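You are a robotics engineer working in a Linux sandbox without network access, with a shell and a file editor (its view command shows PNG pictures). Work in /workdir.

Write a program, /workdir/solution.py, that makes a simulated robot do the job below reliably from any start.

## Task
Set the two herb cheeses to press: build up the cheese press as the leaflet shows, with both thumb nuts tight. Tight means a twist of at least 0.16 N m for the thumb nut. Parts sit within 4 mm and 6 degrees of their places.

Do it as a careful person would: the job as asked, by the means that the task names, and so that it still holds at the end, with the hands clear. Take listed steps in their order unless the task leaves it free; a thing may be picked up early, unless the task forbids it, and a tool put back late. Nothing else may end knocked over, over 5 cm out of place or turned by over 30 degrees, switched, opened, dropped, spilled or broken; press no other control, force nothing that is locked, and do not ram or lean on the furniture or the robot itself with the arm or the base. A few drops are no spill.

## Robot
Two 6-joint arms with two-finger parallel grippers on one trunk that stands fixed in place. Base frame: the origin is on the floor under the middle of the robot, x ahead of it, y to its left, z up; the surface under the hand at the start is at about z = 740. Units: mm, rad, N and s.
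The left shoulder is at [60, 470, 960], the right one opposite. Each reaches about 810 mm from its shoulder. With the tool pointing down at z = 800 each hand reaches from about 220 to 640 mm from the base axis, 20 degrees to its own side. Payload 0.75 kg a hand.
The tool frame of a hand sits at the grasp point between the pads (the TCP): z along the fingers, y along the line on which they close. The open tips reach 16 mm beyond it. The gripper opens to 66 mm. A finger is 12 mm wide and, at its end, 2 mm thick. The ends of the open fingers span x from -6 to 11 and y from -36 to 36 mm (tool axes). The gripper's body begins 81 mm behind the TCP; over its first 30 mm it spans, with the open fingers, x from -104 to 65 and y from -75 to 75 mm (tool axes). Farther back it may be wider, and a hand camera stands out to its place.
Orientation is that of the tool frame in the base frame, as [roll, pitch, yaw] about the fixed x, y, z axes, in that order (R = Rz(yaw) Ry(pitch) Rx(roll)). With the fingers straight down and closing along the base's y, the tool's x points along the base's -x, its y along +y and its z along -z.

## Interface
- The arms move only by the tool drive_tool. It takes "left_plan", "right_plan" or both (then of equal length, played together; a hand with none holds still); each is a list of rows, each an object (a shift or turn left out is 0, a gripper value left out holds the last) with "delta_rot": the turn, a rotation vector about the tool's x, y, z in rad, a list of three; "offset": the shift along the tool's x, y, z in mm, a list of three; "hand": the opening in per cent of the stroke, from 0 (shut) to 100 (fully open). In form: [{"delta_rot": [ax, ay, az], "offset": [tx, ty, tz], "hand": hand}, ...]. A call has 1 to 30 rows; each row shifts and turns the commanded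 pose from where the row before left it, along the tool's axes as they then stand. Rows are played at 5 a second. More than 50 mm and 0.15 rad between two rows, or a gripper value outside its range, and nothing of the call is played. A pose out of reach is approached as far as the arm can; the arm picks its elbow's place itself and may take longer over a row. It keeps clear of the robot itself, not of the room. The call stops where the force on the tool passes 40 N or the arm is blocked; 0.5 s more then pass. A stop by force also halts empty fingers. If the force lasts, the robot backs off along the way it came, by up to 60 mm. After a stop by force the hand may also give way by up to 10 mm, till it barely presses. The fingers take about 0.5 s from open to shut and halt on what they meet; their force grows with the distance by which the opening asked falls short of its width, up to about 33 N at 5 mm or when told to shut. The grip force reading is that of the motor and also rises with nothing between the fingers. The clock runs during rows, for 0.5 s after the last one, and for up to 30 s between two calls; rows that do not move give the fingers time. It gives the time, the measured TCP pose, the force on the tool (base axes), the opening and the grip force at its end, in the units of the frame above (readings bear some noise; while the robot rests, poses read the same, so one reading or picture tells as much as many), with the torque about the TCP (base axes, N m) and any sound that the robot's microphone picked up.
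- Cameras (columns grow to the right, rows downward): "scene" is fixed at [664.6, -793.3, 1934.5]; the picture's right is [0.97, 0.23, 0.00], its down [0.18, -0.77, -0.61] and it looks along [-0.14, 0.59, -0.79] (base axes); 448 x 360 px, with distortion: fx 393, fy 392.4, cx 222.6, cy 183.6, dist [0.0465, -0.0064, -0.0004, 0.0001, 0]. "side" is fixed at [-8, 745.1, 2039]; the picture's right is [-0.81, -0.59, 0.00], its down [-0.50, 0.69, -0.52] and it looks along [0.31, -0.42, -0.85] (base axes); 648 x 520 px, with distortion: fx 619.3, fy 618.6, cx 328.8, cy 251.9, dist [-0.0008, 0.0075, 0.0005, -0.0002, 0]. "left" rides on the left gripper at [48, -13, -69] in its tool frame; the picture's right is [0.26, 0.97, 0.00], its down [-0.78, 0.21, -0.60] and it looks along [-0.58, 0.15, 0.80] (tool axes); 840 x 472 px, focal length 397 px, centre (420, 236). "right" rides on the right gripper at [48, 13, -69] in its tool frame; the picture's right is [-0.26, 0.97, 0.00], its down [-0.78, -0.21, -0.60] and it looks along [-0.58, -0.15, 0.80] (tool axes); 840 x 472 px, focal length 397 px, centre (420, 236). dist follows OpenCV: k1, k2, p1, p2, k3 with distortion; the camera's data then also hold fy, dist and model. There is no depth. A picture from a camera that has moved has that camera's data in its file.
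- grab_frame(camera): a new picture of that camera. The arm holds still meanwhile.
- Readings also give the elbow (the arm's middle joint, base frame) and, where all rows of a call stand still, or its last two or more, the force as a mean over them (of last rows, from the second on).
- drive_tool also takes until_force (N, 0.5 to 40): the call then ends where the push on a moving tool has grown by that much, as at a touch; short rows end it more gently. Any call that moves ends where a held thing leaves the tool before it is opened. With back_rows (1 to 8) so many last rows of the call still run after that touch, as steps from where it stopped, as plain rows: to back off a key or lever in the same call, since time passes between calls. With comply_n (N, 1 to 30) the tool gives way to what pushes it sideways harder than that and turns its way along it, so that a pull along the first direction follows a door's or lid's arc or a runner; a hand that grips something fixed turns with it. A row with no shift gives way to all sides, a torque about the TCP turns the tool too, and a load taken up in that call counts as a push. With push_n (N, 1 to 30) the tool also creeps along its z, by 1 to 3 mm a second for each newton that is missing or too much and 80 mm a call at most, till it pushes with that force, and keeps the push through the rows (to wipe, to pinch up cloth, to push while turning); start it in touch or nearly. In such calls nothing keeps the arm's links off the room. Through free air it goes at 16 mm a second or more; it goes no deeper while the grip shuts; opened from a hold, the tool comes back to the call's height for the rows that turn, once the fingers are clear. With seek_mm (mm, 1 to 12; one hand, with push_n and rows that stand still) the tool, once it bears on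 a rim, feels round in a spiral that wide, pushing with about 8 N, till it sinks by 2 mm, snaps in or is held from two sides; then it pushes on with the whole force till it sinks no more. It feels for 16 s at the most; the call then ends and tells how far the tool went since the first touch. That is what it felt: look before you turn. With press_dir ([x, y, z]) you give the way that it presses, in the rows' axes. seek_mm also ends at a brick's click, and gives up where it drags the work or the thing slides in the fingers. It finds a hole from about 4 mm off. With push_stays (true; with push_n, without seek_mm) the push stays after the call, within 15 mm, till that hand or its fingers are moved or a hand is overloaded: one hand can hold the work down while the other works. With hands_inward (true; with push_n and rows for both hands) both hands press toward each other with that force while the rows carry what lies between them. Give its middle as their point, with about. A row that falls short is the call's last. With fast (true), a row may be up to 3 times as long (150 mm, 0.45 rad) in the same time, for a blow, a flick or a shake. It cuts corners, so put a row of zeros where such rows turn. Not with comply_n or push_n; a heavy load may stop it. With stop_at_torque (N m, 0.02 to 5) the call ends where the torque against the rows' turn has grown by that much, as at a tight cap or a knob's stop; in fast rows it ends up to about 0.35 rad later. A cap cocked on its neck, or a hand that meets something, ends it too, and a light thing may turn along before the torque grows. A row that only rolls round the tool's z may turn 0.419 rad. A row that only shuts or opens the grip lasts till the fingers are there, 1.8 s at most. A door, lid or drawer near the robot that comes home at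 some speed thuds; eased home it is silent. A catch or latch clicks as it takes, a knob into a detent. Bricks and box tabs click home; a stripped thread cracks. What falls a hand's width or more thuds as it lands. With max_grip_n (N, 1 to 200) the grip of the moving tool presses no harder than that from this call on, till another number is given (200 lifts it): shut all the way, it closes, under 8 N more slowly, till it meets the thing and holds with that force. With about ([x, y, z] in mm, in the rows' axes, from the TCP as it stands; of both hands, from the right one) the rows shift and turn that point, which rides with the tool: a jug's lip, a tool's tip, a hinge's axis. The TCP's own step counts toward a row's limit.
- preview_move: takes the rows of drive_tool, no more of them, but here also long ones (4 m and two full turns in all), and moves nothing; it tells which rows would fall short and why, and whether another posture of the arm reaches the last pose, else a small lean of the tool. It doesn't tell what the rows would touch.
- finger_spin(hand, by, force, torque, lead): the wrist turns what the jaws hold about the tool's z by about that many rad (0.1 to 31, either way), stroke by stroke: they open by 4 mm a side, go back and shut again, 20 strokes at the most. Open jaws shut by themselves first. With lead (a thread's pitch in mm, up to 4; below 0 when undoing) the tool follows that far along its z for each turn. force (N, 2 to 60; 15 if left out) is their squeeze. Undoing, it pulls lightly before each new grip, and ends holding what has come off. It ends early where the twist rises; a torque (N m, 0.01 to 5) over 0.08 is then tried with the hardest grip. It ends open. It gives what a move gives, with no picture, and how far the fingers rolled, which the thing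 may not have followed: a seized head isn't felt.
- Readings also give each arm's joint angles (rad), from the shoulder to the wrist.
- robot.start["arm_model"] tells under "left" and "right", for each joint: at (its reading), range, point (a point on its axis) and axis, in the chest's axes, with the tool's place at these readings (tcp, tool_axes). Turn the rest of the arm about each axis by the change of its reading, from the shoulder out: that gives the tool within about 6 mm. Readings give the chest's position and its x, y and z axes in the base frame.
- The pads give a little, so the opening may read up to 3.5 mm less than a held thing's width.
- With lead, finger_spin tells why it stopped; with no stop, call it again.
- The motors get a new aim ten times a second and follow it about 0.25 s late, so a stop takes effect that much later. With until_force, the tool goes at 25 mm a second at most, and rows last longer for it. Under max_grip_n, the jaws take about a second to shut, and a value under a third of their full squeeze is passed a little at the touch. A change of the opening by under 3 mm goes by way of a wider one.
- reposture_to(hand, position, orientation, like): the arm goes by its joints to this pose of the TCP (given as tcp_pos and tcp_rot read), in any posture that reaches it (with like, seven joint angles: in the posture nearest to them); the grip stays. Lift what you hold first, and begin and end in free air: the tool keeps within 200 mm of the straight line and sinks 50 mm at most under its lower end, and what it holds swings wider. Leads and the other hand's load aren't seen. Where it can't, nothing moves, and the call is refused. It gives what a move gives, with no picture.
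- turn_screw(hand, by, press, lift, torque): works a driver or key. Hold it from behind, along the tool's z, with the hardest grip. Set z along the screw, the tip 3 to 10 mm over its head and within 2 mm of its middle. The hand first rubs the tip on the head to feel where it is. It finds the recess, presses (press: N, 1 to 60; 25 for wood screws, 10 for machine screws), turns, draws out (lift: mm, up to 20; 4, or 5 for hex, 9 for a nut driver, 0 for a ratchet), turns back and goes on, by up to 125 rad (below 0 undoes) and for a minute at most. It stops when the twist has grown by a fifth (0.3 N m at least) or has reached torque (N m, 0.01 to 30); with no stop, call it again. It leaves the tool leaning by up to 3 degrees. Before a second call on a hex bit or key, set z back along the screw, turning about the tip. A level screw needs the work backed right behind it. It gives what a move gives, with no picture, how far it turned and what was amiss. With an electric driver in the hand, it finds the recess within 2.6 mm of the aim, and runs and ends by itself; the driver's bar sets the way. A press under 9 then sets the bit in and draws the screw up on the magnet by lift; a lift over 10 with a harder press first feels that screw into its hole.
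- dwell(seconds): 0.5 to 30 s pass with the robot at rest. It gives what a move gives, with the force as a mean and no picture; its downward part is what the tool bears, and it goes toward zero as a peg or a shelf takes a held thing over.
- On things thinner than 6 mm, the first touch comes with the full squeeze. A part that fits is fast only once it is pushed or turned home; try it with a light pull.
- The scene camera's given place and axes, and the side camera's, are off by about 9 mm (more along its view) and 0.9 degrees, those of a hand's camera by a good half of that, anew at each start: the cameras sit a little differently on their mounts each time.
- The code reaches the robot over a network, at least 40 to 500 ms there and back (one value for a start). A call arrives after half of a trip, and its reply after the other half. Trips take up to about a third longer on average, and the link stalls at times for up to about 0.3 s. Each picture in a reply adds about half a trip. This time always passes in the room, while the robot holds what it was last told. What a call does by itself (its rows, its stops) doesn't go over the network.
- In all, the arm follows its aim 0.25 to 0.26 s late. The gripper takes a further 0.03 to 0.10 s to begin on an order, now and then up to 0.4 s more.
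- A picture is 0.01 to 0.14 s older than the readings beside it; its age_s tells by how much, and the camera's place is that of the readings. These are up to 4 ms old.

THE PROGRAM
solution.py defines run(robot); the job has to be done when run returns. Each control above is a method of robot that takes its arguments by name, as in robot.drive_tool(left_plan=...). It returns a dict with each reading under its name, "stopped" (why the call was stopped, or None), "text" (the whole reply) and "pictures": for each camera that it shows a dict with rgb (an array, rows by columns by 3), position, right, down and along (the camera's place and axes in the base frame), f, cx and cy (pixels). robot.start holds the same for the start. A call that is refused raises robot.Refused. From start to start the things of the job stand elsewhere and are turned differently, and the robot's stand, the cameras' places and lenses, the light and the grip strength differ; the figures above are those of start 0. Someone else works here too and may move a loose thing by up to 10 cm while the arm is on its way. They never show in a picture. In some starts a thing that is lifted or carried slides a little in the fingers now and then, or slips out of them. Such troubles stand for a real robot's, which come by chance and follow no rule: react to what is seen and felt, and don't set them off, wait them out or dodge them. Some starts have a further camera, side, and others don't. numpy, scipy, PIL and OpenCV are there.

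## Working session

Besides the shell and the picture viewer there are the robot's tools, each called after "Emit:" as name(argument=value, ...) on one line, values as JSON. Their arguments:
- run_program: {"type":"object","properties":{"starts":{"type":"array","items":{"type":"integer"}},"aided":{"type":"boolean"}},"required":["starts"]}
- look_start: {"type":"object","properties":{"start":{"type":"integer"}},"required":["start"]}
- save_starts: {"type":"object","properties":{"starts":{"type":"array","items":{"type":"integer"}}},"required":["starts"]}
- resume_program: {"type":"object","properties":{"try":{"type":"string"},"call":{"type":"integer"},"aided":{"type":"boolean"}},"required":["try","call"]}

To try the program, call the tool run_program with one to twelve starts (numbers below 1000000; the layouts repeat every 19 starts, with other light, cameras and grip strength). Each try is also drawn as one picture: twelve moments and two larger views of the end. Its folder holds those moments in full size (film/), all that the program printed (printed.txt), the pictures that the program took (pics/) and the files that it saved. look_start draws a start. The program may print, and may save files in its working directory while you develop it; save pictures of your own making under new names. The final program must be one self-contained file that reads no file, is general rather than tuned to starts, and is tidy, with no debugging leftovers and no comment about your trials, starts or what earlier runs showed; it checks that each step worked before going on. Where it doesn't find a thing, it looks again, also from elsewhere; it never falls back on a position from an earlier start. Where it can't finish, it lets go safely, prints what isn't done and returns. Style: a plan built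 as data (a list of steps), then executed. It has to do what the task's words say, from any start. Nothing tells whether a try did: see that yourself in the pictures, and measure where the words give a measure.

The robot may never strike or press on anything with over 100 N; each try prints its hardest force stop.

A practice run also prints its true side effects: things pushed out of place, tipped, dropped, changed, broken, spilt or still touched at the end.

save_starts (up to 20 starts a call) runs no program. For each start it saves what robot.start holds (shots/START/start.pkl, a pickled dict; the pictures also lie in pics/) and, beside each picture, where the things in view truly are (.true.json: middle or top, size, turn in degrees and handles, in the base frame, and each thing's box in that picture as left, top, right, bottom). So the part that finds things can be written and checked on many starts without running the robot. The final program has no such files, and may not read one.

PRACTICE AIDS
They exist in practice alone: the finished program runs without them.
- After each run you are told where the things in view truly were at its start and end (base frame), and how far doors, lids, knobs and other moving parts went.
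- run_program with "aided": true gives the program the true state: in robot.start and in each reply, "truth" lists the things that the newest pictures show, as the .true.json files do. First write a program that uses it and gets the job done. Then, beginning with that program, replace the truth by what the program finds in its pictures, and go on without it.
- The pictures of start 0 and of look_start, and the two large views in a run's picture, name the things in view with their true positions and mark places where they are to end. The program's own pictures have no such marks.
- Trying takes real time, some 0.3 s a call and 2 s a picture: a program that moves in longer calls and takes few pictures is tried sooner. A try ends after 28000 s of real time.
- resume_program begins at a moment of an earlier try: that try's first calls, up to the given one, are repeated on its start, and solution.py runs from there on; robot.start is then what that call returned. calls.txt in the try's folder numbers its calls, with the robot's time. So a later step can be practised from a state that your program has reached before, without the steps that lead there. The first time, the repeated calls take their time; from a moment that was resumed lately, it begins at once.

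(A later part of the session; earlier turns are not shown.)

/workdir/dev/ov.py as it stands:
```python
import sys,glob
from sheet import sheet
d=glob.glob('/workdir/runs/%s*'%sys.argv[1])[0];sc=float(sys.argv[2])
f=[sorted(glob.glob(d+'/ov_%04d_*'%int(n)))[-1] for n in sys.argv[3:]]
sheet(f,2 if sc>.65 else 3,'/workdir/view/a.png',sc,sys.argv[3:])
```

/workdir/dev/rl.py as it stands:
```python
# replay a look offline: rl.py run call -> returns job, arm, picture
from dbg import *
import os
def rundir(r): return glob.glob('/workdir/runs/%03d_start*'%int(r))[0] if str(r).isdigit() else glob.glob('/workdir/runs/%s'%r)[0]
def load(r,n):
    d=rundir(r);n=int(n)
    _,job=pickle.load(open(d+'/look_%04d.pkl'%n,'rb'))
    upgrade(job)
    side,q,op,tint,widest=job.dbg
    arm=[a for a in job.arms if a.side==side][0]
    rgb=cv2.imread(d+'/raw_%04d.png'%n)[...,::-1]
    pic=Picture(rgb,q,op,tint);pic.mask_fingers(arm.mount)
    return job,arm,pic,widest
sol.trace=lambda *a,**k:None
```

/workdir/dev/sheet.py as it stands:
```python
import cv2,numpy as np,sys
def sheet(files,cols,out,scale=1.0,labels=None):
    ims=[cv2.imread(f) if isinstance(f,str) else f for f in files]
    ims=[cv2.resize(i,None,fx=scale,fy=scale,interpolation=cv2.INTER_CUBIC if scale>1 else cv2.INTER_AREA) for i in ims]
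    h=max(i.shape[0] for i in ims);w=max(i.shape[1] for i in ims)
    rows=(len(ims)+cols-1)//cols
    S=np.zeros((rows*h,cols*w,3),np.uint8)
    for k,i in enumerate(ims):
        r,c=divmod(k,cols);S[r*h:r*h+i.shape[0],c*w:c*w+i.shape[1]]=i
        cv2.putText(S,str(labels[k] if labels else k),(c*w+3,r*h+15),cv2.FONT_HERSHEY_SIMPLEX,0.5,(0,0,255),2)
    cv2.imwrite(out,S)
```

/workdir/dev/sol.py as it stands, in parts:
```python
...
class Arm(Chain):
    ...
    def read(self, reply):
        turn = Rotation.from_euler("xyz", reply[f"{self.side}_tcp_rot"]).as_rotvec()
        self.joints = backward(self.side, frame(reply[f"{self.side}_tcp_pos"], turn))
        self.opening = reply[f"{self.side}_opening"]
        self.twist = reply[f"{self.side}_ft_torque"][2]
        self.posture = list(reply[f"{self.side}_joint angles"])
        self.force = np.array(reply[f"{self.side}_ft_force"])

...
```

View /workdir/view/a.png

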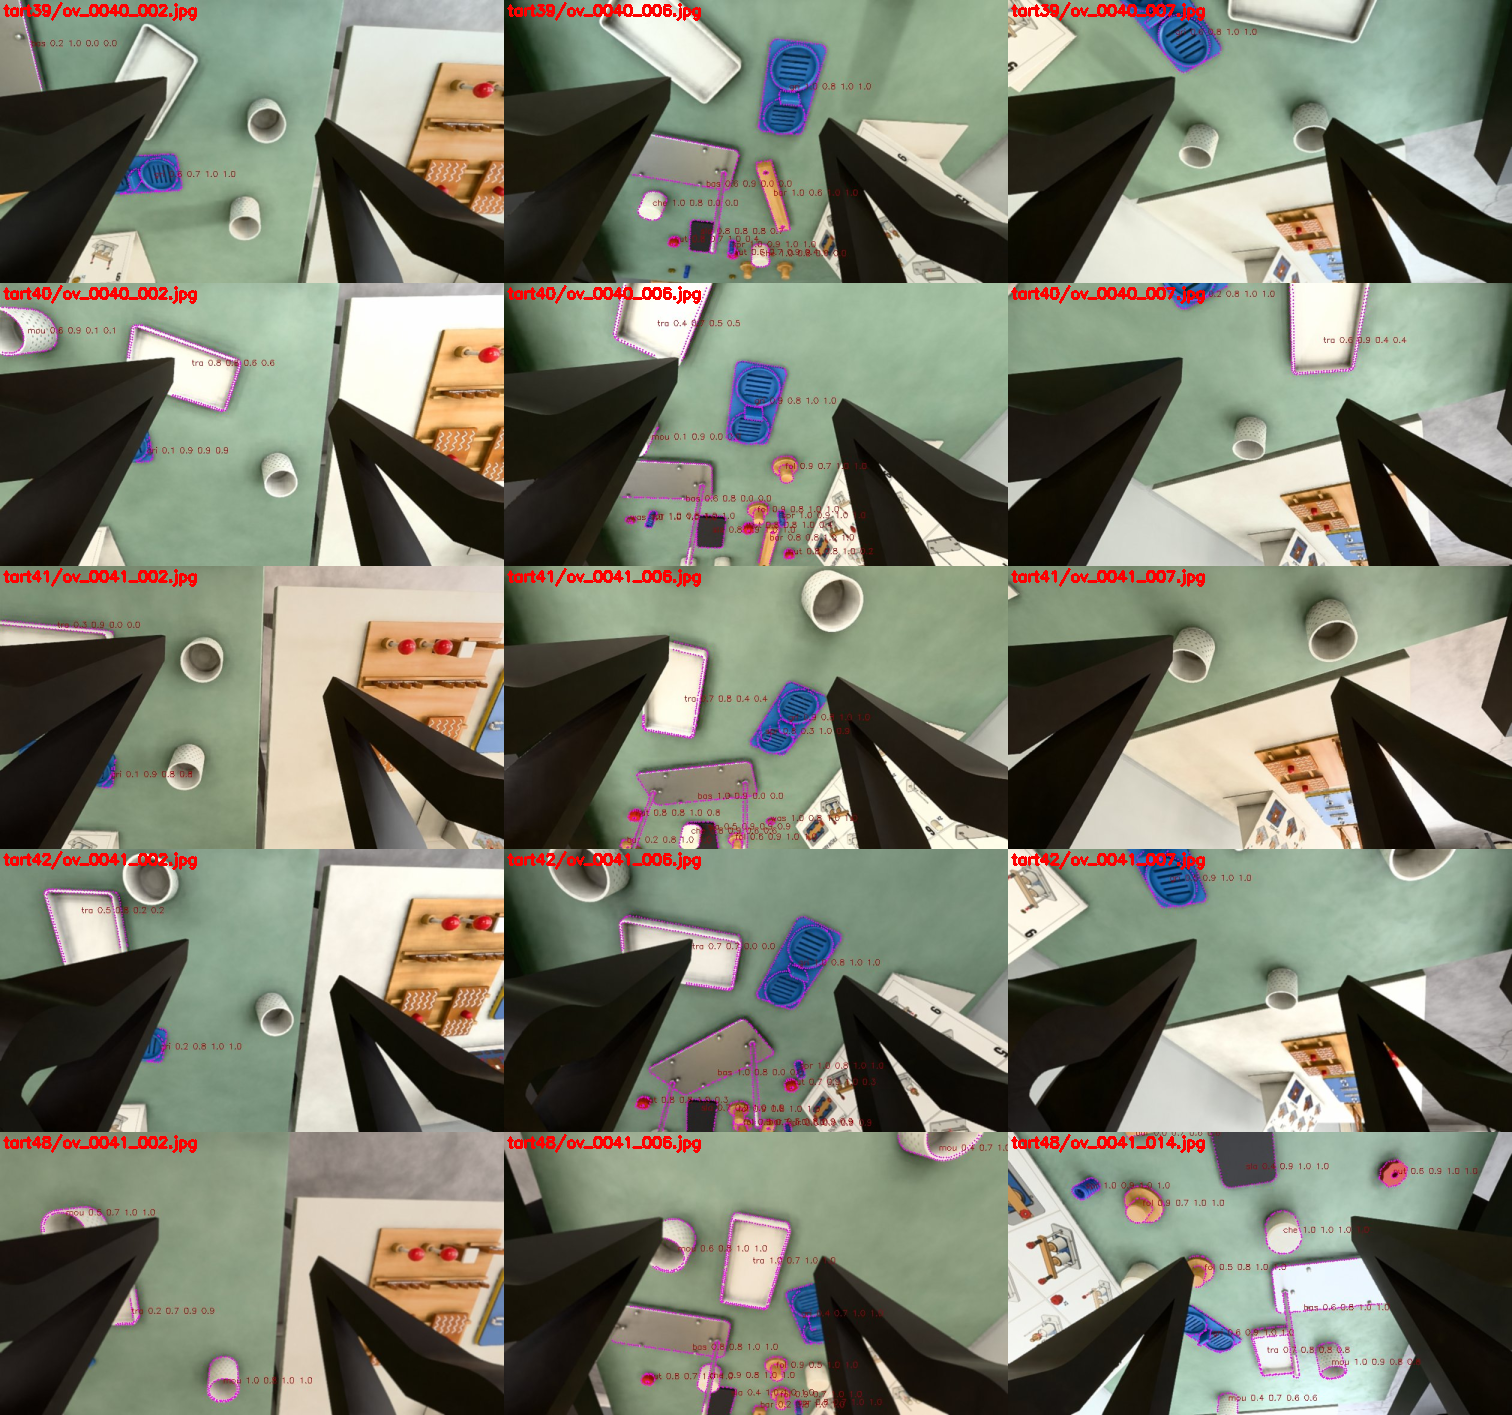

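```bash
cd /workdir/dev; cat > t62.py <<'E'
from rl import *
import sys
def sparse_of(f):
    im=cv2.GaussianBlur(cv2.imread(f)[...,::-1].astype(np.float32),(0,0),0.7)[::4,::4]
    r,g,b=cv2.split(np.log(im+8));return np.stack([(r-g).ravel(),(b-g).ravel(),g.ravel()],1)
def refine(sp,tint,spreads):
    for s in spreads:
        like=(norm(sp[:,:2]-tint[:2],axis=1)<s)&(abs(sp[:,2]-tint[2])<0.5)
        if like.sum()>1200: tint=np.median(sp[like],0)
    return tint
def seed(sp):
    near=sp[(norm(sp[:,:2]-TABLE_TINT[:2],axis=1)<0.3)&(abs(sp[:,2]-TABLE_TINT[2])<0.7)]
    return np.median(near[near[:,0]<=np.percentile(near[:,0],25)],0)
seen=set()
for d in sorted(glob.glob('/workdir/runs/03[0-9]_*'))[::-1]:
    raws=sorted(glob.glob(d+'/raw_*.png'))
    if len(raws)<16 or int(raws[0][-8:-4])>6 or d[-7:] in seen: continue
    seen.add(d[-7:]);out=[]
    for k in (0,8):
        S=[sparse_of(f) for f in raws[k:k+8]]
        old=refine(S[0],TABLE_TINT,(0.18,0.12,0.08,0.05));each=np.array([refine(s,seed(s),(0.08,0.05)) for s in S])
        t=each[0];tr=[]
        for s in S: t=refine(s,t,(0.08,0.05));tr.append(t)
        out.append('%s new-ref %.2f old-ref %.2f track %.2f each %.2f'%(np.round(np.median(each,0),2),norm((each[0]-np.median(each,0))[:2]),norm((old-np.median(each,0))[:2]),norm((tr-np.median(each,0))[:,:2],axis=1).max(),norm((each-np.median(each,0))[:,:2],axis=1).max()))
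    print(d[-11:],*out)
E
OMP_NUM_THREADS=1 python t62.py | sed 's/new-ref/n/g;s/old-ref/o/g;s/track/t/g;s/each/e/g;s/_start/:/;s/  */ /g'
```

```text
(no output)
```

```bash
cd /workdir/dev; ls ../runs | cut -c1-3 | uniq -c | tail -8; ls ../runs/036_start39/raw_* | head -3; sed -i 's/>6 or/>12 or/' t62.py; OMP_NUM_THREADS=1 python t62.py | sed 's/new-ref/n/g;s/old-ref/o/g;s/track/t/g;s/each/e/g;s/_start/:/;s/  */ /g'
```

```text
      1 029
      1 030
      3 031
     12 032
      1 033
     12 034
      4 035
     12 036
../runs/036_start39/raw_0007.png
../runs/036_start39/raw_0009.png
../runs/036_start39/raw_0011.png
036:48 [-0.1 -0.19 5.09] n 0.00 o 0.00 t 0.01 e 0.01 [-0.16 -0.12 5.25] n 0.00 o 0.00 t 0.02 e 0.02
036:47 [-0.14 -0.18 5.28] n 0.00 o 0.00 t 0.02 e 0.02 [-0.09 -0.2 5.28] n 0.00 o 0.00 t 0.02 e 0.02
036:46 [-0.08 -0.19 4.95] n 0.01 o 0.01 t 0.01 e 0.01 [-0.09 -0.16 5.15] n 0.01 o 0.01 t 0.02 e 0.02
036:45 [-0.13 -0.16 4.99] n 0.02 o 0.02 t 0.02 e 0.02 [-0.11 -0.16 5.19] n 0.00 o 0.00 t 0.02 e 0.02
036:44 [-0.15 -0.14 5.1 ] n 0.01 o 0.01 t 0.01 e 0.01 [-0.12 -0.14 5.15] n 0.00 o 0.00 t 0.02 e 0.02
036:43 [-0.12 -0.15 5.11] n 0.01 o 0.01 t 0.02 e 0.02 [-0.24 -0.09 5.2 ] n 0.00 o 0.00 t 0.01 e 0.01
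036:42 [-0.16 -0.15 5.05] n 0.01 o 0.21 t 0.02 e 0.02 [-0.12 -0.17 5.21] n 0.00 o 0.00 t 0.02 e 0.02
036:41 [-0.12 -0.2 5.1 ] n 0.01 o 0.21 t 0.01 e 0.01 [-0.11 -0.16 5.29] n 0.00 o 0.00 t 0.01 e 0.01
036:40 [-0.15 -0.16 5.21] n 0.01 o 0.20 t 0.01 e 0.01 [-0.09 -0.19 5.33] n 0.01 o 0.01 t 0.02 e 0.02
036:39 [-0.17 -0.16 5.12] n 0.00 o 0.20 t 0.03 e 0.05 [-0.14 -0.18 5.24] n 0.00 o 0.00 t 0.03 e 0.03
036:38 [-0.11 -0.19 5.23] n 0.01 o 0.01 t 0.01 e 0.01 [-0.11 -0.19 5.15] n 0.01 o 0.01 t 0.01 e 0.01
036:37 [-0.1 -0.18 5.04] n 0.01 o 0.01 t 0.01 e 0.01 [-0.09 -0.18 5.16] n 0.01 o 0.01 t 0.02 e 0.02
035:36 [-0.1 -0.18 5.34] n 0.01 o 0.01 t 0.01 e 0.01 [-0.1 -0.18 5.32] n 0.00 o 0.00 t 0.01 e 0.01
035:35 [-0.1 -0.16 5.14] n 0.01 o 0.01 t 0.02 e 0.02 [-0.08 -0.18 5.34] n 0.00 o 0.00 t 0.02 e 0.02
035:34 [-0.18 -0.12 5.03] n 0.01 o 0.01 t 0.02 e 0.02 [-0.15 -0.13 5.12] n 0.00 o 0.00 t 0.02 e 0.01
035:33 [-0.15 -0.15 5.06] n 0.01 o 0.01 t 0.02 e 0.02 [-0.14 -0.16 5.33] n 0.00 o 0.00 t 0.01 e 0.01
034:32 [-0.15 -0.14 5.14] n 0.01 o 0.01 t 0.01 e 0.01 [-0.13 -0.17 5.15] n 0.00 o 0.00 t 0.02 e 0.02
034:31 [-0.13 -0.16 5.07] n 0.01 o 0.01 t 0.02 e 0.02 [-0.09 -0.18 5.22] n 0.00 o 0.00 t 0.02 e 0.02
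034:30 [-0.11 -0.22 5.2 ] n 0.01 o 0.01 t 0.02 e 0.02 [-0.08 -0.24 5.27] n 0.01 o 0.01 t 0.02 e 0.02
034:29 [-0.11 -0.15 5.27] n 0.01 o 0.01 t 0.01 e 0.01 [-0.12 -0.13 5.32] n 0.00 o 0.00 t 0.02 e 0.02
034:28 [-0.08 -0.19 5.08] n 0.01 o 0.01 t 0.02 e 0.02 [-0.01 -0.19 5.18] n 0.00 o 0.00 t 0.02 e 0.02
034:27 [-0.07 -0.19 5.03] n 0.00 o 0.00 t 0.02 e 0.02 [-0.1 -0.15 5.16] n 0.02 o 0.02 t 0.02 e 0.02
034:26 [-0.08 -0.23 5.26] n 0.01 o 0.19 t 0.03 e 0.03 [-0.06 -0.23 5.38] n 0.01 o 0.01 t 0.02 e 0.02
034:25 [-0.12 -0.16 5.07] n 0.01 o 0.01 t 0.01 e 0.01 [-0.16 -0.14 5.33] n 0.00 o 0.00 t 0.02 e 0.02
034:24 [-0.09 -0.17 5.09] n 0.01 o 0.01 t 0.02 e 0.02 [-0.1 -0.17 5.21] n 0.00 o 0.00 t 0.01 e 0.01
034:23 [-0.08 -0.2 5.31] n 0.01 o 0.01 t 0.02 e 0.02 [-0.09 -0.21 5.32] n 0.00 o 0.00 t 0.02 e 0.02
034:22 [-0.13 -0.14 5.09] n 0.01 o 0.01 t 0.01 e 0.01 [-0.12 -0.12 5.26] n 0.00 o 0.00 t 0.01 e 0.01
034:21 [-0.07 -0.18 5.03] n 0.01 o 0.01 t 0.02 e 0.02 [-0.09 -0.18 5.16] n 0.00 o 0.00 t 0.02 e 0.02
/032:9 [-0.07 -0.18 5.3 ] n 0.01 o 0.01 t 0.01 e 0.01 [-0.05 -0.19 5.35] n 0.00 o 0.00 t 0.02 e 0.02
/032:7 [-0.09 -0.17 5.08] n 0.01 o 0.01 t 0.06 e 0.06 [-0.05 -0.18 5.21] n 0.00 o 0.00 t 0.02 e 0.02
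/032:6 [-0.13 -0.16 5.2 ] n 0.01 o 0.01 t 0.01 e 0.01 [-0.11 -0.2 5.17] n 0.00 o 0.00 t 0.02 e 0.02
/032:4 [-0.14 -0.14 5.13] n 0.01 o 0.01 t 0.02 e 0.02 [-0.07 -0.16 5.19] n 0.00 o 0.00 t 0.02 e 0.02
/032:3 [-0.14 -0.12 5.11] n 0.00 o 0.00 t 0.01 e 0.01 [-0.09 -0.14 5.24] n 0.00 o 0.00 t 0.02 e 0.02
032:20 [-0.15 -0.11 5.12] n 0.01 o 0.01 t 0.02 e 0.02 [-0.11 -0.17 5.27] n 0.00 o 0.00 t 0.01 e 0.01
/032:2 [-0.12 -0.14 5.08] n 0.01 o 0.01 t 0.01 e 0.01 [-0.11 -0.13 5.17] n 0.00 o 0.00 t 0.02 e 0.02
032:19 [-0.11 -0.14 5.22] n 0.01 o 0.01 t 0.01 e 0.01 [-0.09 -0.15 5.23] n 0.01 o 0.01 t 0.01 e 0.01
032:16 [-0.11 -0.15 5.13] n 0.01 o 0.01 t 0.02 e 0.02 [-0.14 -0.15 5.13] n 0.00 o 0.00 t 0.02 e 0.02
032:15 [-0.1 -0.15 5.4 ] n 0.01 o 0.01 t 0.01 e 0.01 [-0.13 -0.15 5.27] n 0.00 o 0.00 t 0.02 e 0.02
032:12 [-0.13 -0.15 5.06] n 0.01 o 0.01 t 0.02 e 0.02 [-0.13 -0.15 5.34] n 0.00 o 0.00 t 0.02 e 0.02
032:10 [-0.14 -0.19 5.28] n 0.01 o 0.20 t 0.01 e 0.01 [-0.08 -0.19 5.07] n 0.00 o 0.00 t 0.02 e 0.02
/031:5 [-0.09 -0.21 5.13] n 0.01 o 0.01 t 0.02 e 0.02 [-0.08 -0.21 5.19] n 0.00 o 0.00 t 0.01 e 0.01
031:17 [-0.06 -0.18 5.12] n 0.01 o 0.01 t 0.03 e 0.03 [-0.13 -0.15 5.27] n 0.01 o 0.01 t 0.01 e 0.01
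```

```bash
cd /workdir/dev; cat > t63.py <<'E'
from rl import *
exec(open('t62.py').read().split('seen=set()')[0])
for d in sorted(glob.glob('/workdir/runs/03[456]_*'))[::2]:
    raws=sorted(glob.glob(d+'/raw_*.png'));js=sorted((f for f in glob.glob(d+'/pics/*.json') if '/000_' not in f),key=lambda f:int(f.split('/')[-1].split('_')[0]))
    out=[]
    for side in ('left','right'):
        S=[sparse_of(f) for f,j in zip(raws,js) if side in j.split('/')[-1]]
        t0=t=refine(S[0],seed(S[0]),(0.08,0.05));T=[];A=[]
        for s in S: t=refine(s,t,(0.08,0.05));T.append(t);A.append(refine(s,t0,(0.08,0.05)))
        T,A=np.array(T),np.array(A)
        out.append('n%d dev %.2f/%.2f light %.2f..%.2f diff %s'%(len(S),norm((T-t0)[:,:2],axis=1).max(),norm((A-t0)[:,:2],axis=1).max(),(T-t0)[:,2].min(),(T-t0)[:,2].max(),np.round(abs(T-A).max(0),2)))
    print(d[-11:],*out)
E
OMP_NUM_THREADS=1 python t63.py
```

```text
034_start21 n63 dev 0.04/0.04 light -0.42..0.22 diff [0.   0.   0.15] n109 dev 0.02/0.02 light -0.26..0.10 diff [0. 0. 0.]
034_start23 n68 dev 0.03/0.03 light -0.36..0.00 diff [0.   0.01 0.08] n50 dev 0.09/0.04 light -0.10..0.25 diff [0.05 0.   0.35]
034_start25 n51 dev 0.03/0.03 light -0.21..0.09 diff [0. 0. 0.] n102 dev 0.04/0.03 light -0.17..0.22 diff [0.   0.   0.01]
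034_start27 n54 dev 0.03/0.02 light -0.33..0.02 diff [0.   0.   0.01] n103 dev 0.07/0.06 light -0.25..0.21 diff [0.04 0.05 0.35]
034_start29 n52 dev 0.04/0.04 light -0.29..0.05 diff [0.02 0.01 0.29] n94 dev 0.03/0.03 light -0.12..0.19 diff [0.   0.   0.02]
034_start31 n52 dev 0.03/0.03 light -0.25..0.12 diff [0. 0. 0.] n118 dev 0.06/0.06 light -0.10..0.32 diff [0.   0.02 0.3 ]
035_start33 n53 dev 0.03/0.03 light -0.42..0.05 diff [0.   0.   0.01] n93 dev 0.02/0.02 light -0.36..0.14 diff [0. 0. 0.]
035_start35 n46 dev 0.05/0.05 light -0.32..0.02 diff [0.01 0.02 0.18] n113 dev 0.04/0.04 light -0.16..0.23 diff [0. 0. 0.]
036_start37 n74 dev 0.03/0.03 light -0.20..0.04 diff [0.01 0.   0.02] n81 dev 0.06/0.05 light -0.15..0.24 diff [0.01 0.01 0.03]
036_start39 n99 dev 0.04/0.04 light -0.33..-0.00 diff [0.   0.02 0.01] n79 dev 0.06/0.06 light -0.38..0.03 diff [0.   0.   0.01]
036_start41 n74 dev 0.03/0.03 light -0.28..0.04 diff [0.01 0.   0.17] n100 dev 0.05/0.05 light -0.47..0.21 diff [0.03 0.09 0.43]
036_start43 n50 dev 0.05/0.05 light -0.31..0.08 diff [0.   0.   0.01] n40 dev 0.02/0.02 light -0.27..0.10 diff [0. 0. 0.]
036_start45 n43 dev 0.05/0.05 light -0.24..0.14 diff [0. 0. 0.] n110 dev 0.05/0.05 light -0.19..0.17 diff [0.   0.   0.03]
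036_start47 n47 dev 0.04/0.04 light -0.20..0.11 diff [0. 0. 0.] n94 dev 0.04/0.04 light -0.17..0.23 diff [0.   0.   0.02]
```

```bash
cd /workdir/runs; grep -v -E " (lower|lift|held|hover|truth|slide|stroke|wring) " 036_start48/trace.txt | awk '/first cheese/{f=1} f' | grep -E "examined|SETB|at=\[7[012].* -1[23]" | cut -c1-170 | head -30; echo; tail -40 036_start43/trace.txt | grep -v " lower " | cut -c1-200; tail -25 036_start43/calls.txt | cut -c1-250 | head -14
```

```text
287 guess start=[714.79 -126.74 740.00] at=[715.08 -125.35 763.11] axis=[0.00 0.00 1.00] sighting=(1.70 0.62 1.00 0.63 22.00) gain=10.40
293 examined spot=[404.00 -54.13 765.73] found=None axis=None
303 examined spot=[307.10 -63.53 763.00] found=None axis=None
317 examined spot=[294.25 -9.06 783.50] found=None axis=None
332 examined spot=[712.12 -124.57 763.00] found=None axis=None
339 examined spot=[387.16 -96.82 765.50] found=None axis=None
379 SETBACK why=a cheese is nowhere to be seen
387 guess start=[734.36 -123.74 765.50] at=[711.33 -126.41 765.61] axis=[-0.99 -0.12 -0.00] sighting=(1.74 0.50 0.99 0.52 10.60) gain=-8.00
387 examined spot=[404.16 -54.54 765.25] found=None axis=None
398 examined spot=[306.65 -62.81 763.00] found=None axis=None
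418 examined spot=[277.86 -15.18 763.00] found=None axis=None
429 examined spot=[711.87 -125.71 763.00] found=None axis=None
469 SETBACK why=a cheese is nowhere to be seen
477 examined spot=[404.11 -54.54 765.18] found=None axis=None
488 examined spot=[307.37 -58.23 763.00] found=None axis=None
502 examined spot=[294.70 -9.86 783.50] found=None axis=None
517 examined spot=[711.74 -124.85 763.00] found=None axis=None
524 examined spot=[389.25 -107.43 765.50] found=None axis=None
564 SETBACK why=a cheese is nowhere to be seen
572 guess start=[687.36 -129.13 765.50] at=[712.12 -126.16 765.59] axis=[1.00 0.08 0.00] sighting=(1.70 0.38 1.00 0.53 -1.00) gain=21.55
572 guess start=[713.21 -126.43 740.00] at=[714.80 -125.90 763.15] axis=[0.00 -0.00 1.00] sighting=(1.70 0.67 1.00 0.61 27.60) gain=47.00
579 examined spot=[404.08 -54.52 765.14] found=None axis=None
589 examined spot=[310.40 -60.68 765.50] found=None axis=None
603 examined spot=[294.36 -9.22 783.50] found=None axis=None
616 examined spot=[380.97 -15.71 763.00] found=None axis=None
628 examined spot=[713.07 -126.17 763.00] found=None axis=None
635 examined spot=[388.03 -101.44 765.50] found=None axis=None
675 SETBACK why=a cheese is nowhere to be seen
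683 examined spot=[404.06 -54.51 765.12] found=None axis=None
694 examined spot=[308.07 -62.70 763.00] found=None axis=None

553 jiggle force=[-0.80 -0.40 0.90]
555 truth kind=bar err=[36.90 -36.16 23.52] yaw=-0.26 tilt=(25.00 24.32) inhand=[-51.24 -0.43 -1.76] base=True
555 held sighting=(0.27 0.93 1.00 0.98 29.00) at=[2.80 0.06 17.45] axis=[0.20 -0.00 -0.98] press=(0.56 0.69 0.96 0.96 35.70)
556 lift moved=[-1.85 -1.26 0.55] flip=[5.98 -14.67 -14.24 2.94 8.98 8.30] way=[-0.00 -3.58 -4.51 -0.20 8.09 0.36]
564 jiggle force=[-1.50 1.80 9.00]
565 truth kind=bar err=[36.80 -37.29 23.63] yaw=-0.21 tilt=(25.00 24.50) inhand=[-40.87 -1.38 -22.74] base=True
565 held sighting=(0.18 0.95 1.00 0.97 20.80) at=[1.52 -0.02 16.81] axis=[0.58 -0.00 -0.82] press=(0.50 0.67 0.81 0.81 23.15)
566 lift moved=[-0.05 -0.19 4.20] flip=[4.76 -7.59 -6.63 -0.28 3.47 -1.01] way=[-0.00 -1.24 -7.67 -0.03 8.91 -0.27]
568 jiggle force=[-3.60 4.50 29.40]
569 truth kind=bar err=[39.94 -40.44 13.64] yaw=-0.39 tilt=(13.00 12.86) inhand=[-37.07 -1.57 -27.30] base=True
569 held sighting=(0.18 0.95 0.97 0.97 19.20) at=[1.94 -0.04 17.05] axis=[0.65 0.00 -0.76] press=(0.79 0.58 0.82 0.79 18.25)
569 placed short=37.88 error=[30.33 1.48 38.06] tilt=12.86
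570 lift moved=[-5.70 -0.43 0.41] flip=[0.77 -38.60 -8.35 -0.75 20.61 -2.58] way=[-0.01 -80.21 134.10 2.99 -53.72 5.32]
571 SETBACK why=the left arm stopped short (out of reach)
572 SETBACK why=the left arm stopped short (out of reach)
573 SETBACK why=the left arm stopped short (out of reach)
574 SETBACK why=the left arm stopped short (out of reach)
575 SETBACK why=the left arm stopped short (out of reach)
576 SETBACK why=the left arm stopped short (out of reach)
577 SETBACK why=the left arm stopped short (out of reach)
578 SETBACK why=the left arm stopped short (out of reach)
579 SETBACK why=the left arm stopped short (out of reach)
580 SETBACK why=the left arm stopped short (out of reach)
556 946.2 s drive_tool
557 947.5 s drive_tool
558 948.5 s drive_tool
559 949.5 s drive_tool
560 950.6 s drive_tool
561 951.6 s drive_tool
562 952.6 s drive_tool
563 953.6 s drive_tool
564 958.1 s drive_tool
565 958.3 s grab_frame
566 961.8 s drive_tool
567 963.6 s drive_tool
568 968.2 s drive_tool
569 968.5 s grab_frame
```

```bash
cd /workdir/runs; awk '/name=fit the bar/{f=1} f' 036_start43/trace.txt | grep -v -E " lift " | awk '$2!="lower" || $1>530' | head -60 | cut -c1-190; cd ../dev; ls ../runs/036_start48/ov_03[23]*; python ov.py 036_start48 0.6 326 329 332
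```

```text
477 step name=fit the bar t=803.90 cpu=85.06 wall=722.00
477 plan arm=right cost=24.50 direct=False tilt=-31.00 slant=(-16 0 12) at=[724.10 -274.28 740.08] lie=0.06
480 hover sighting=(0.57 0.67 1.00 0.86 36.70) moved=[-4.26 -4.56 0.03]
486 hover sighting=(0.41 0.62 1.00 0.88 24.55) moved=[-0.36 -0.44 0.01]
493 down short=2.82
494 shut opening=34.20
498 truth kind=bar err=[24.94 -52.88 -8.94] yaw=-0.33 tilt=(10.00 6.68) inhand=[-35.22 -2.21 3.00] base=True
498 held sighting=(0.24 0.80 0.98 0.98 19.00) at=[15.91 2.95 32.55] axis=[0.43 -0.04 -0.90] press=(0.14 0.61 0.81 0.81 -1.50)
503 set short=4.12 level=True
508 plan arm=left cost=2.64 direct=True tilt=12.00 slant=(0 0 0) at=[289.38 -60.33 740.10] lie=0.05
513 hover sighting=(0.49 0.68 1.00 0.90 29.30) moved=[0.61 -0.60 0.25]
518 hover sighting=(0.53 0.76 1.00 0.91 40.95) moved=[-0.35 0.26 0.12]
526 down short=-1.63
527 shut opening=31.40
530 truth kind=bar err=[39.67 -39.40 -1.05] yaw=-0.76 tilt=(1.00 0.95) inhand=[-51.67 -0.12 21.36] base=True
530 held sighting=(0.49 0.67 0.99 0.87 29.00) at=[4.67 0.06 17.38] axis=[-0.21 0.00 -0.98] press=(0.49 0.74 0.82 0.82 27.80)
531 lower height=6.94 astray=0.72 force=[2.40 -3.80 -0.10]
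532 lower height=3.76 astray=0.63 force=[2.90 -3.70 -0.90]
533 lower height=1.96 astray=0.74 force=[1.50 -2.20 -1.20]
534 lower height=2.13 astray=0.46 force=[1.20 -4.40 -0.30]
535 lower height=2.14 astray=0.40 force=[2.00 -2.80 -0.10]
536 lower height=1.15 astray=0.28 force=[1.30 -3.30 -1.10]
537 lower height=0.05 astray=0.39 force=[1.50 -3.60 -1.00]
538 truth kind=bar err=[39.91 -39.41 0.60] yaw=0.15 tilt=(0.00 0.28) inhand=[-52.04 -0.03 21.11] base=True
538 held sighting=(0.49 0.64 0.99 0.87 26.00) at=[4.57 0.06 17.52] axis=[-0.21 0.00 -0.98] press=(0.64 0.69 0.95 0.95 38.50)
538 lower height=77.90 astray=0.45 force=[1.50 -3.60 -1.00]
539 lower height=77.09 astray=0.85 force=[0.90 -1.80 -0.20]
540 lower height=75.77 astray=1.16 force=[2.10 -1.80 -0.30]
541 lower height=73.96 astray=0.97 force=[1.60 -0.80 0.60]
542 lower height=74.19 astray=0.62 force=[0.40 -0.30 -0.50]
543 lower height=71.67 astray=1.26 force=[0.40 -0.30 0.30]
544 lower height=69.59 astray=1.26 force=[1.00 -0.70 0.10]
545 lower height=67.48 astray=1.71 force=[-2.50 2.70 0.50]
546 lower height=67.01 astray=1.72 force=[-1.30 2.10 1.90]
547 lower height=65.01 astray=2.28 force=[-0.40 -0.40 2.80]
548 lower height=61.02 astray=2.19 force=[-0.10 -0.50 2.30]
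549 lower height=56.22 astray=1.97 force=[0.50 -0.20 1.60]
550 lower height=47.94 astray=1.64 force=[0.40 -1.30 3.10]
551 lower height=36.34 astray=1.54 force=[-0.50 -0.10 2.70]
552 lower height=24.87 astray=1.71 force=[-0.70 0.70 5.70]
553 jiggle force=[-0.80 -0.40 0.90]
553 lower height=24.62 astray=2.68 force=[-0.80 -0.40 0.90]
554 lower height=24.24 astray=3.73 force=[-3.20 4.70 11.70]
555 truth kind=bar err=[36.90 -36.16 23.52] yaw=-0.26 tilt=(25.00 24.32) inhand=[-51.24 -0.43 -1.76] base=True
555 held sighting=(0.27 0.93 1.00 0.98 29.00) at=[2.80 0.06 17.45] axis=[0.20 -0.00 -0.98] press=(0.56 0.69 0.96 0.96 35.70)
556 lower height=24.94 astray=10.53 force=[0.80 -0.60 -1.90]
557 lower height=34.46 astray=14.82 force=[-3.40 4.80 0.90]
558 lower height=30.80 astray=6.12 force=[-3.30 4.40 0.90]
559 lower height=28.54 astray=1.60 force=[-3.40 4.60 0.70]
560 lower height=26.80 astray=0.90 force=[-4.00 4.30 1.70]
561 lower height=26.35 astray=0.62 force=[-3.30 3.20 1.10]
562 lower height=25.08 astray=1.88 force=[-0.60 0.80 1.70]
563 lower height=23.51 astray=1.27 force=[1.50 -2.90 10.60]
564 jiggle force=[-1.50 1.80 9.00]
564 lower height=23.05 astray=1.30 force=[-1.50 1.80 9.00]
565 truth kind=bar err=[36.80 -37.29 23.63] yaw=-0.21 tilt=(25.00 24.50) inhand=[-40.87 -1.38 -22.74] base=True
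565 held sighting=(0.18 0.95 1.00 0.97 20.80) at=[1.52 -0.02 16.81] axis=[0.58 -0.00 -0.82] press=(0.50 0.67 0.81 0.81 23.15)
566 lower height=26.90 astray=26.80 force=[-3.40 4.60 -1.90]
567 lower height=37.26 astray=39.69 force=[-2.20 0.90 22.20]
568 jiggle force=[-3.60 4.50 29.40]
../runs/036_start48/ov_0320_070.jpg
../runs/036_start48/ov_0323_071.jpg
../runs/036_start48/ov_0325_072.jpg
../runs/036_start48/ov_0328_073.jpg
../runs/036_start48/ov_0330_074.jpg
../runs/036_start48/ov_0332_075.jpg
../runs/036_start48/ov_0334_076.jpg
../runs/036_start48/ov_0336_077.jpg
../runs/036_start48/ov_0339_078.jpgTraceback (most recent call last):
  File "/workdir/dev/ov.py", line 4, in <module>
    f=[sorted(glob.glob(d+'/ov_%04d_*'%int(n)))[-1] for n in sys.argv[3:]]
       ~~~~~~~~~~~~~~~~~~~~~~~~~~~~~~~~~~~~~~~~^^^^
IndexError: list index out of range
```

View /workdir/view/a.png

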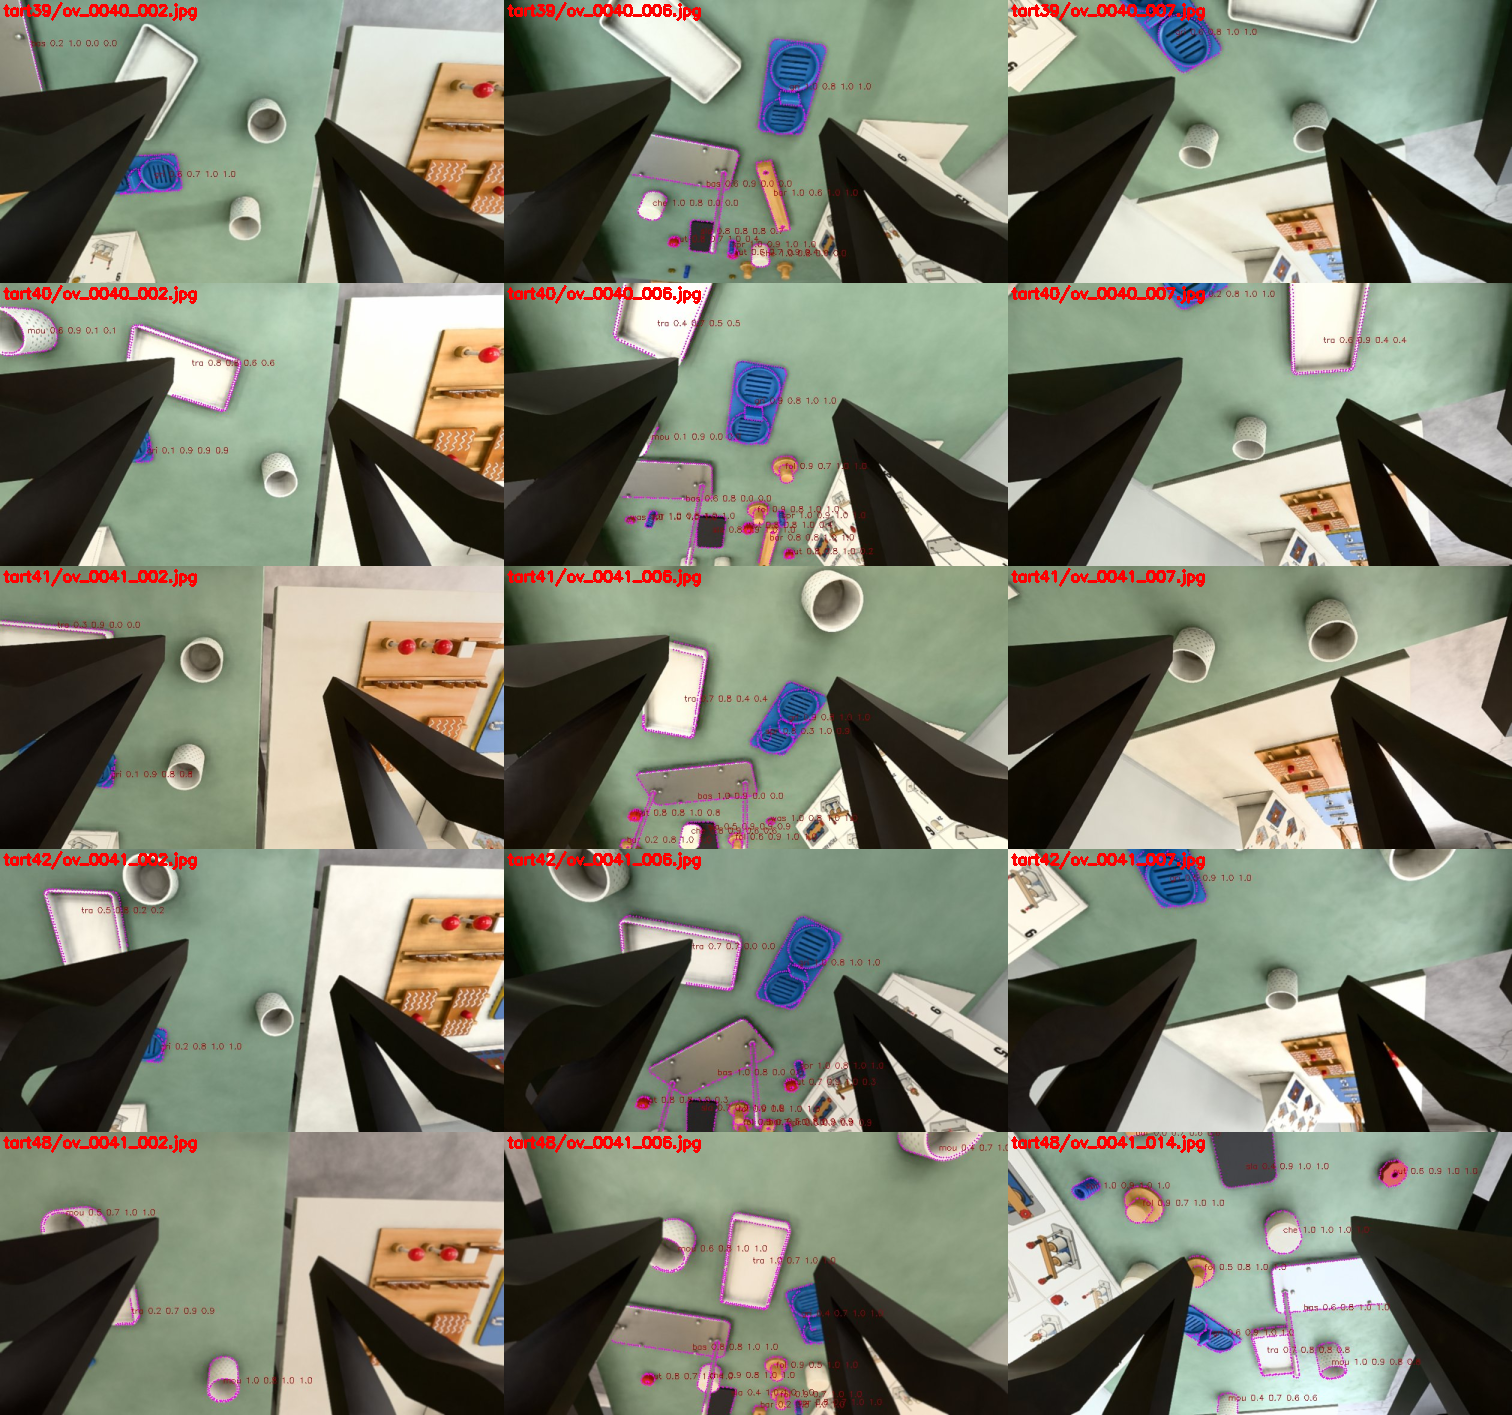

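```bash
cd /workdir/dev; python - <<'E'
from sheet import sheet
import glob
f=[glob.glob('/workdir/runs/036_start43/ov_%04d_*'%n)[0] for n in (480,486,498,513,518,530)]+[glob.glob('/workdir/runs/036_start48/ov_%04d_*'%n)[0] for n in (328,330,332)]
sheet(f,3,'/workdir/view/a.png',0.7,[x[-22:] for x in f])
E
ls ../runs/036_start43/ov_0[45]* | tail -12 | cut -c20- | tr '\n' ' '
```

```text
/ov_0477_079.jpg /ov_0480_080.jpg /ov_0486_081.jpg /ov_0498_082.jpg /ov_0508_083.jpg /ov_0513_084.jpg /ov_0518_085.jpg /ov_0530_086.jpg /ov_0538_087.jpg /ov_0555_088.jpg /ov_0565_089.jpg /ov_0569_090.jpg 
```

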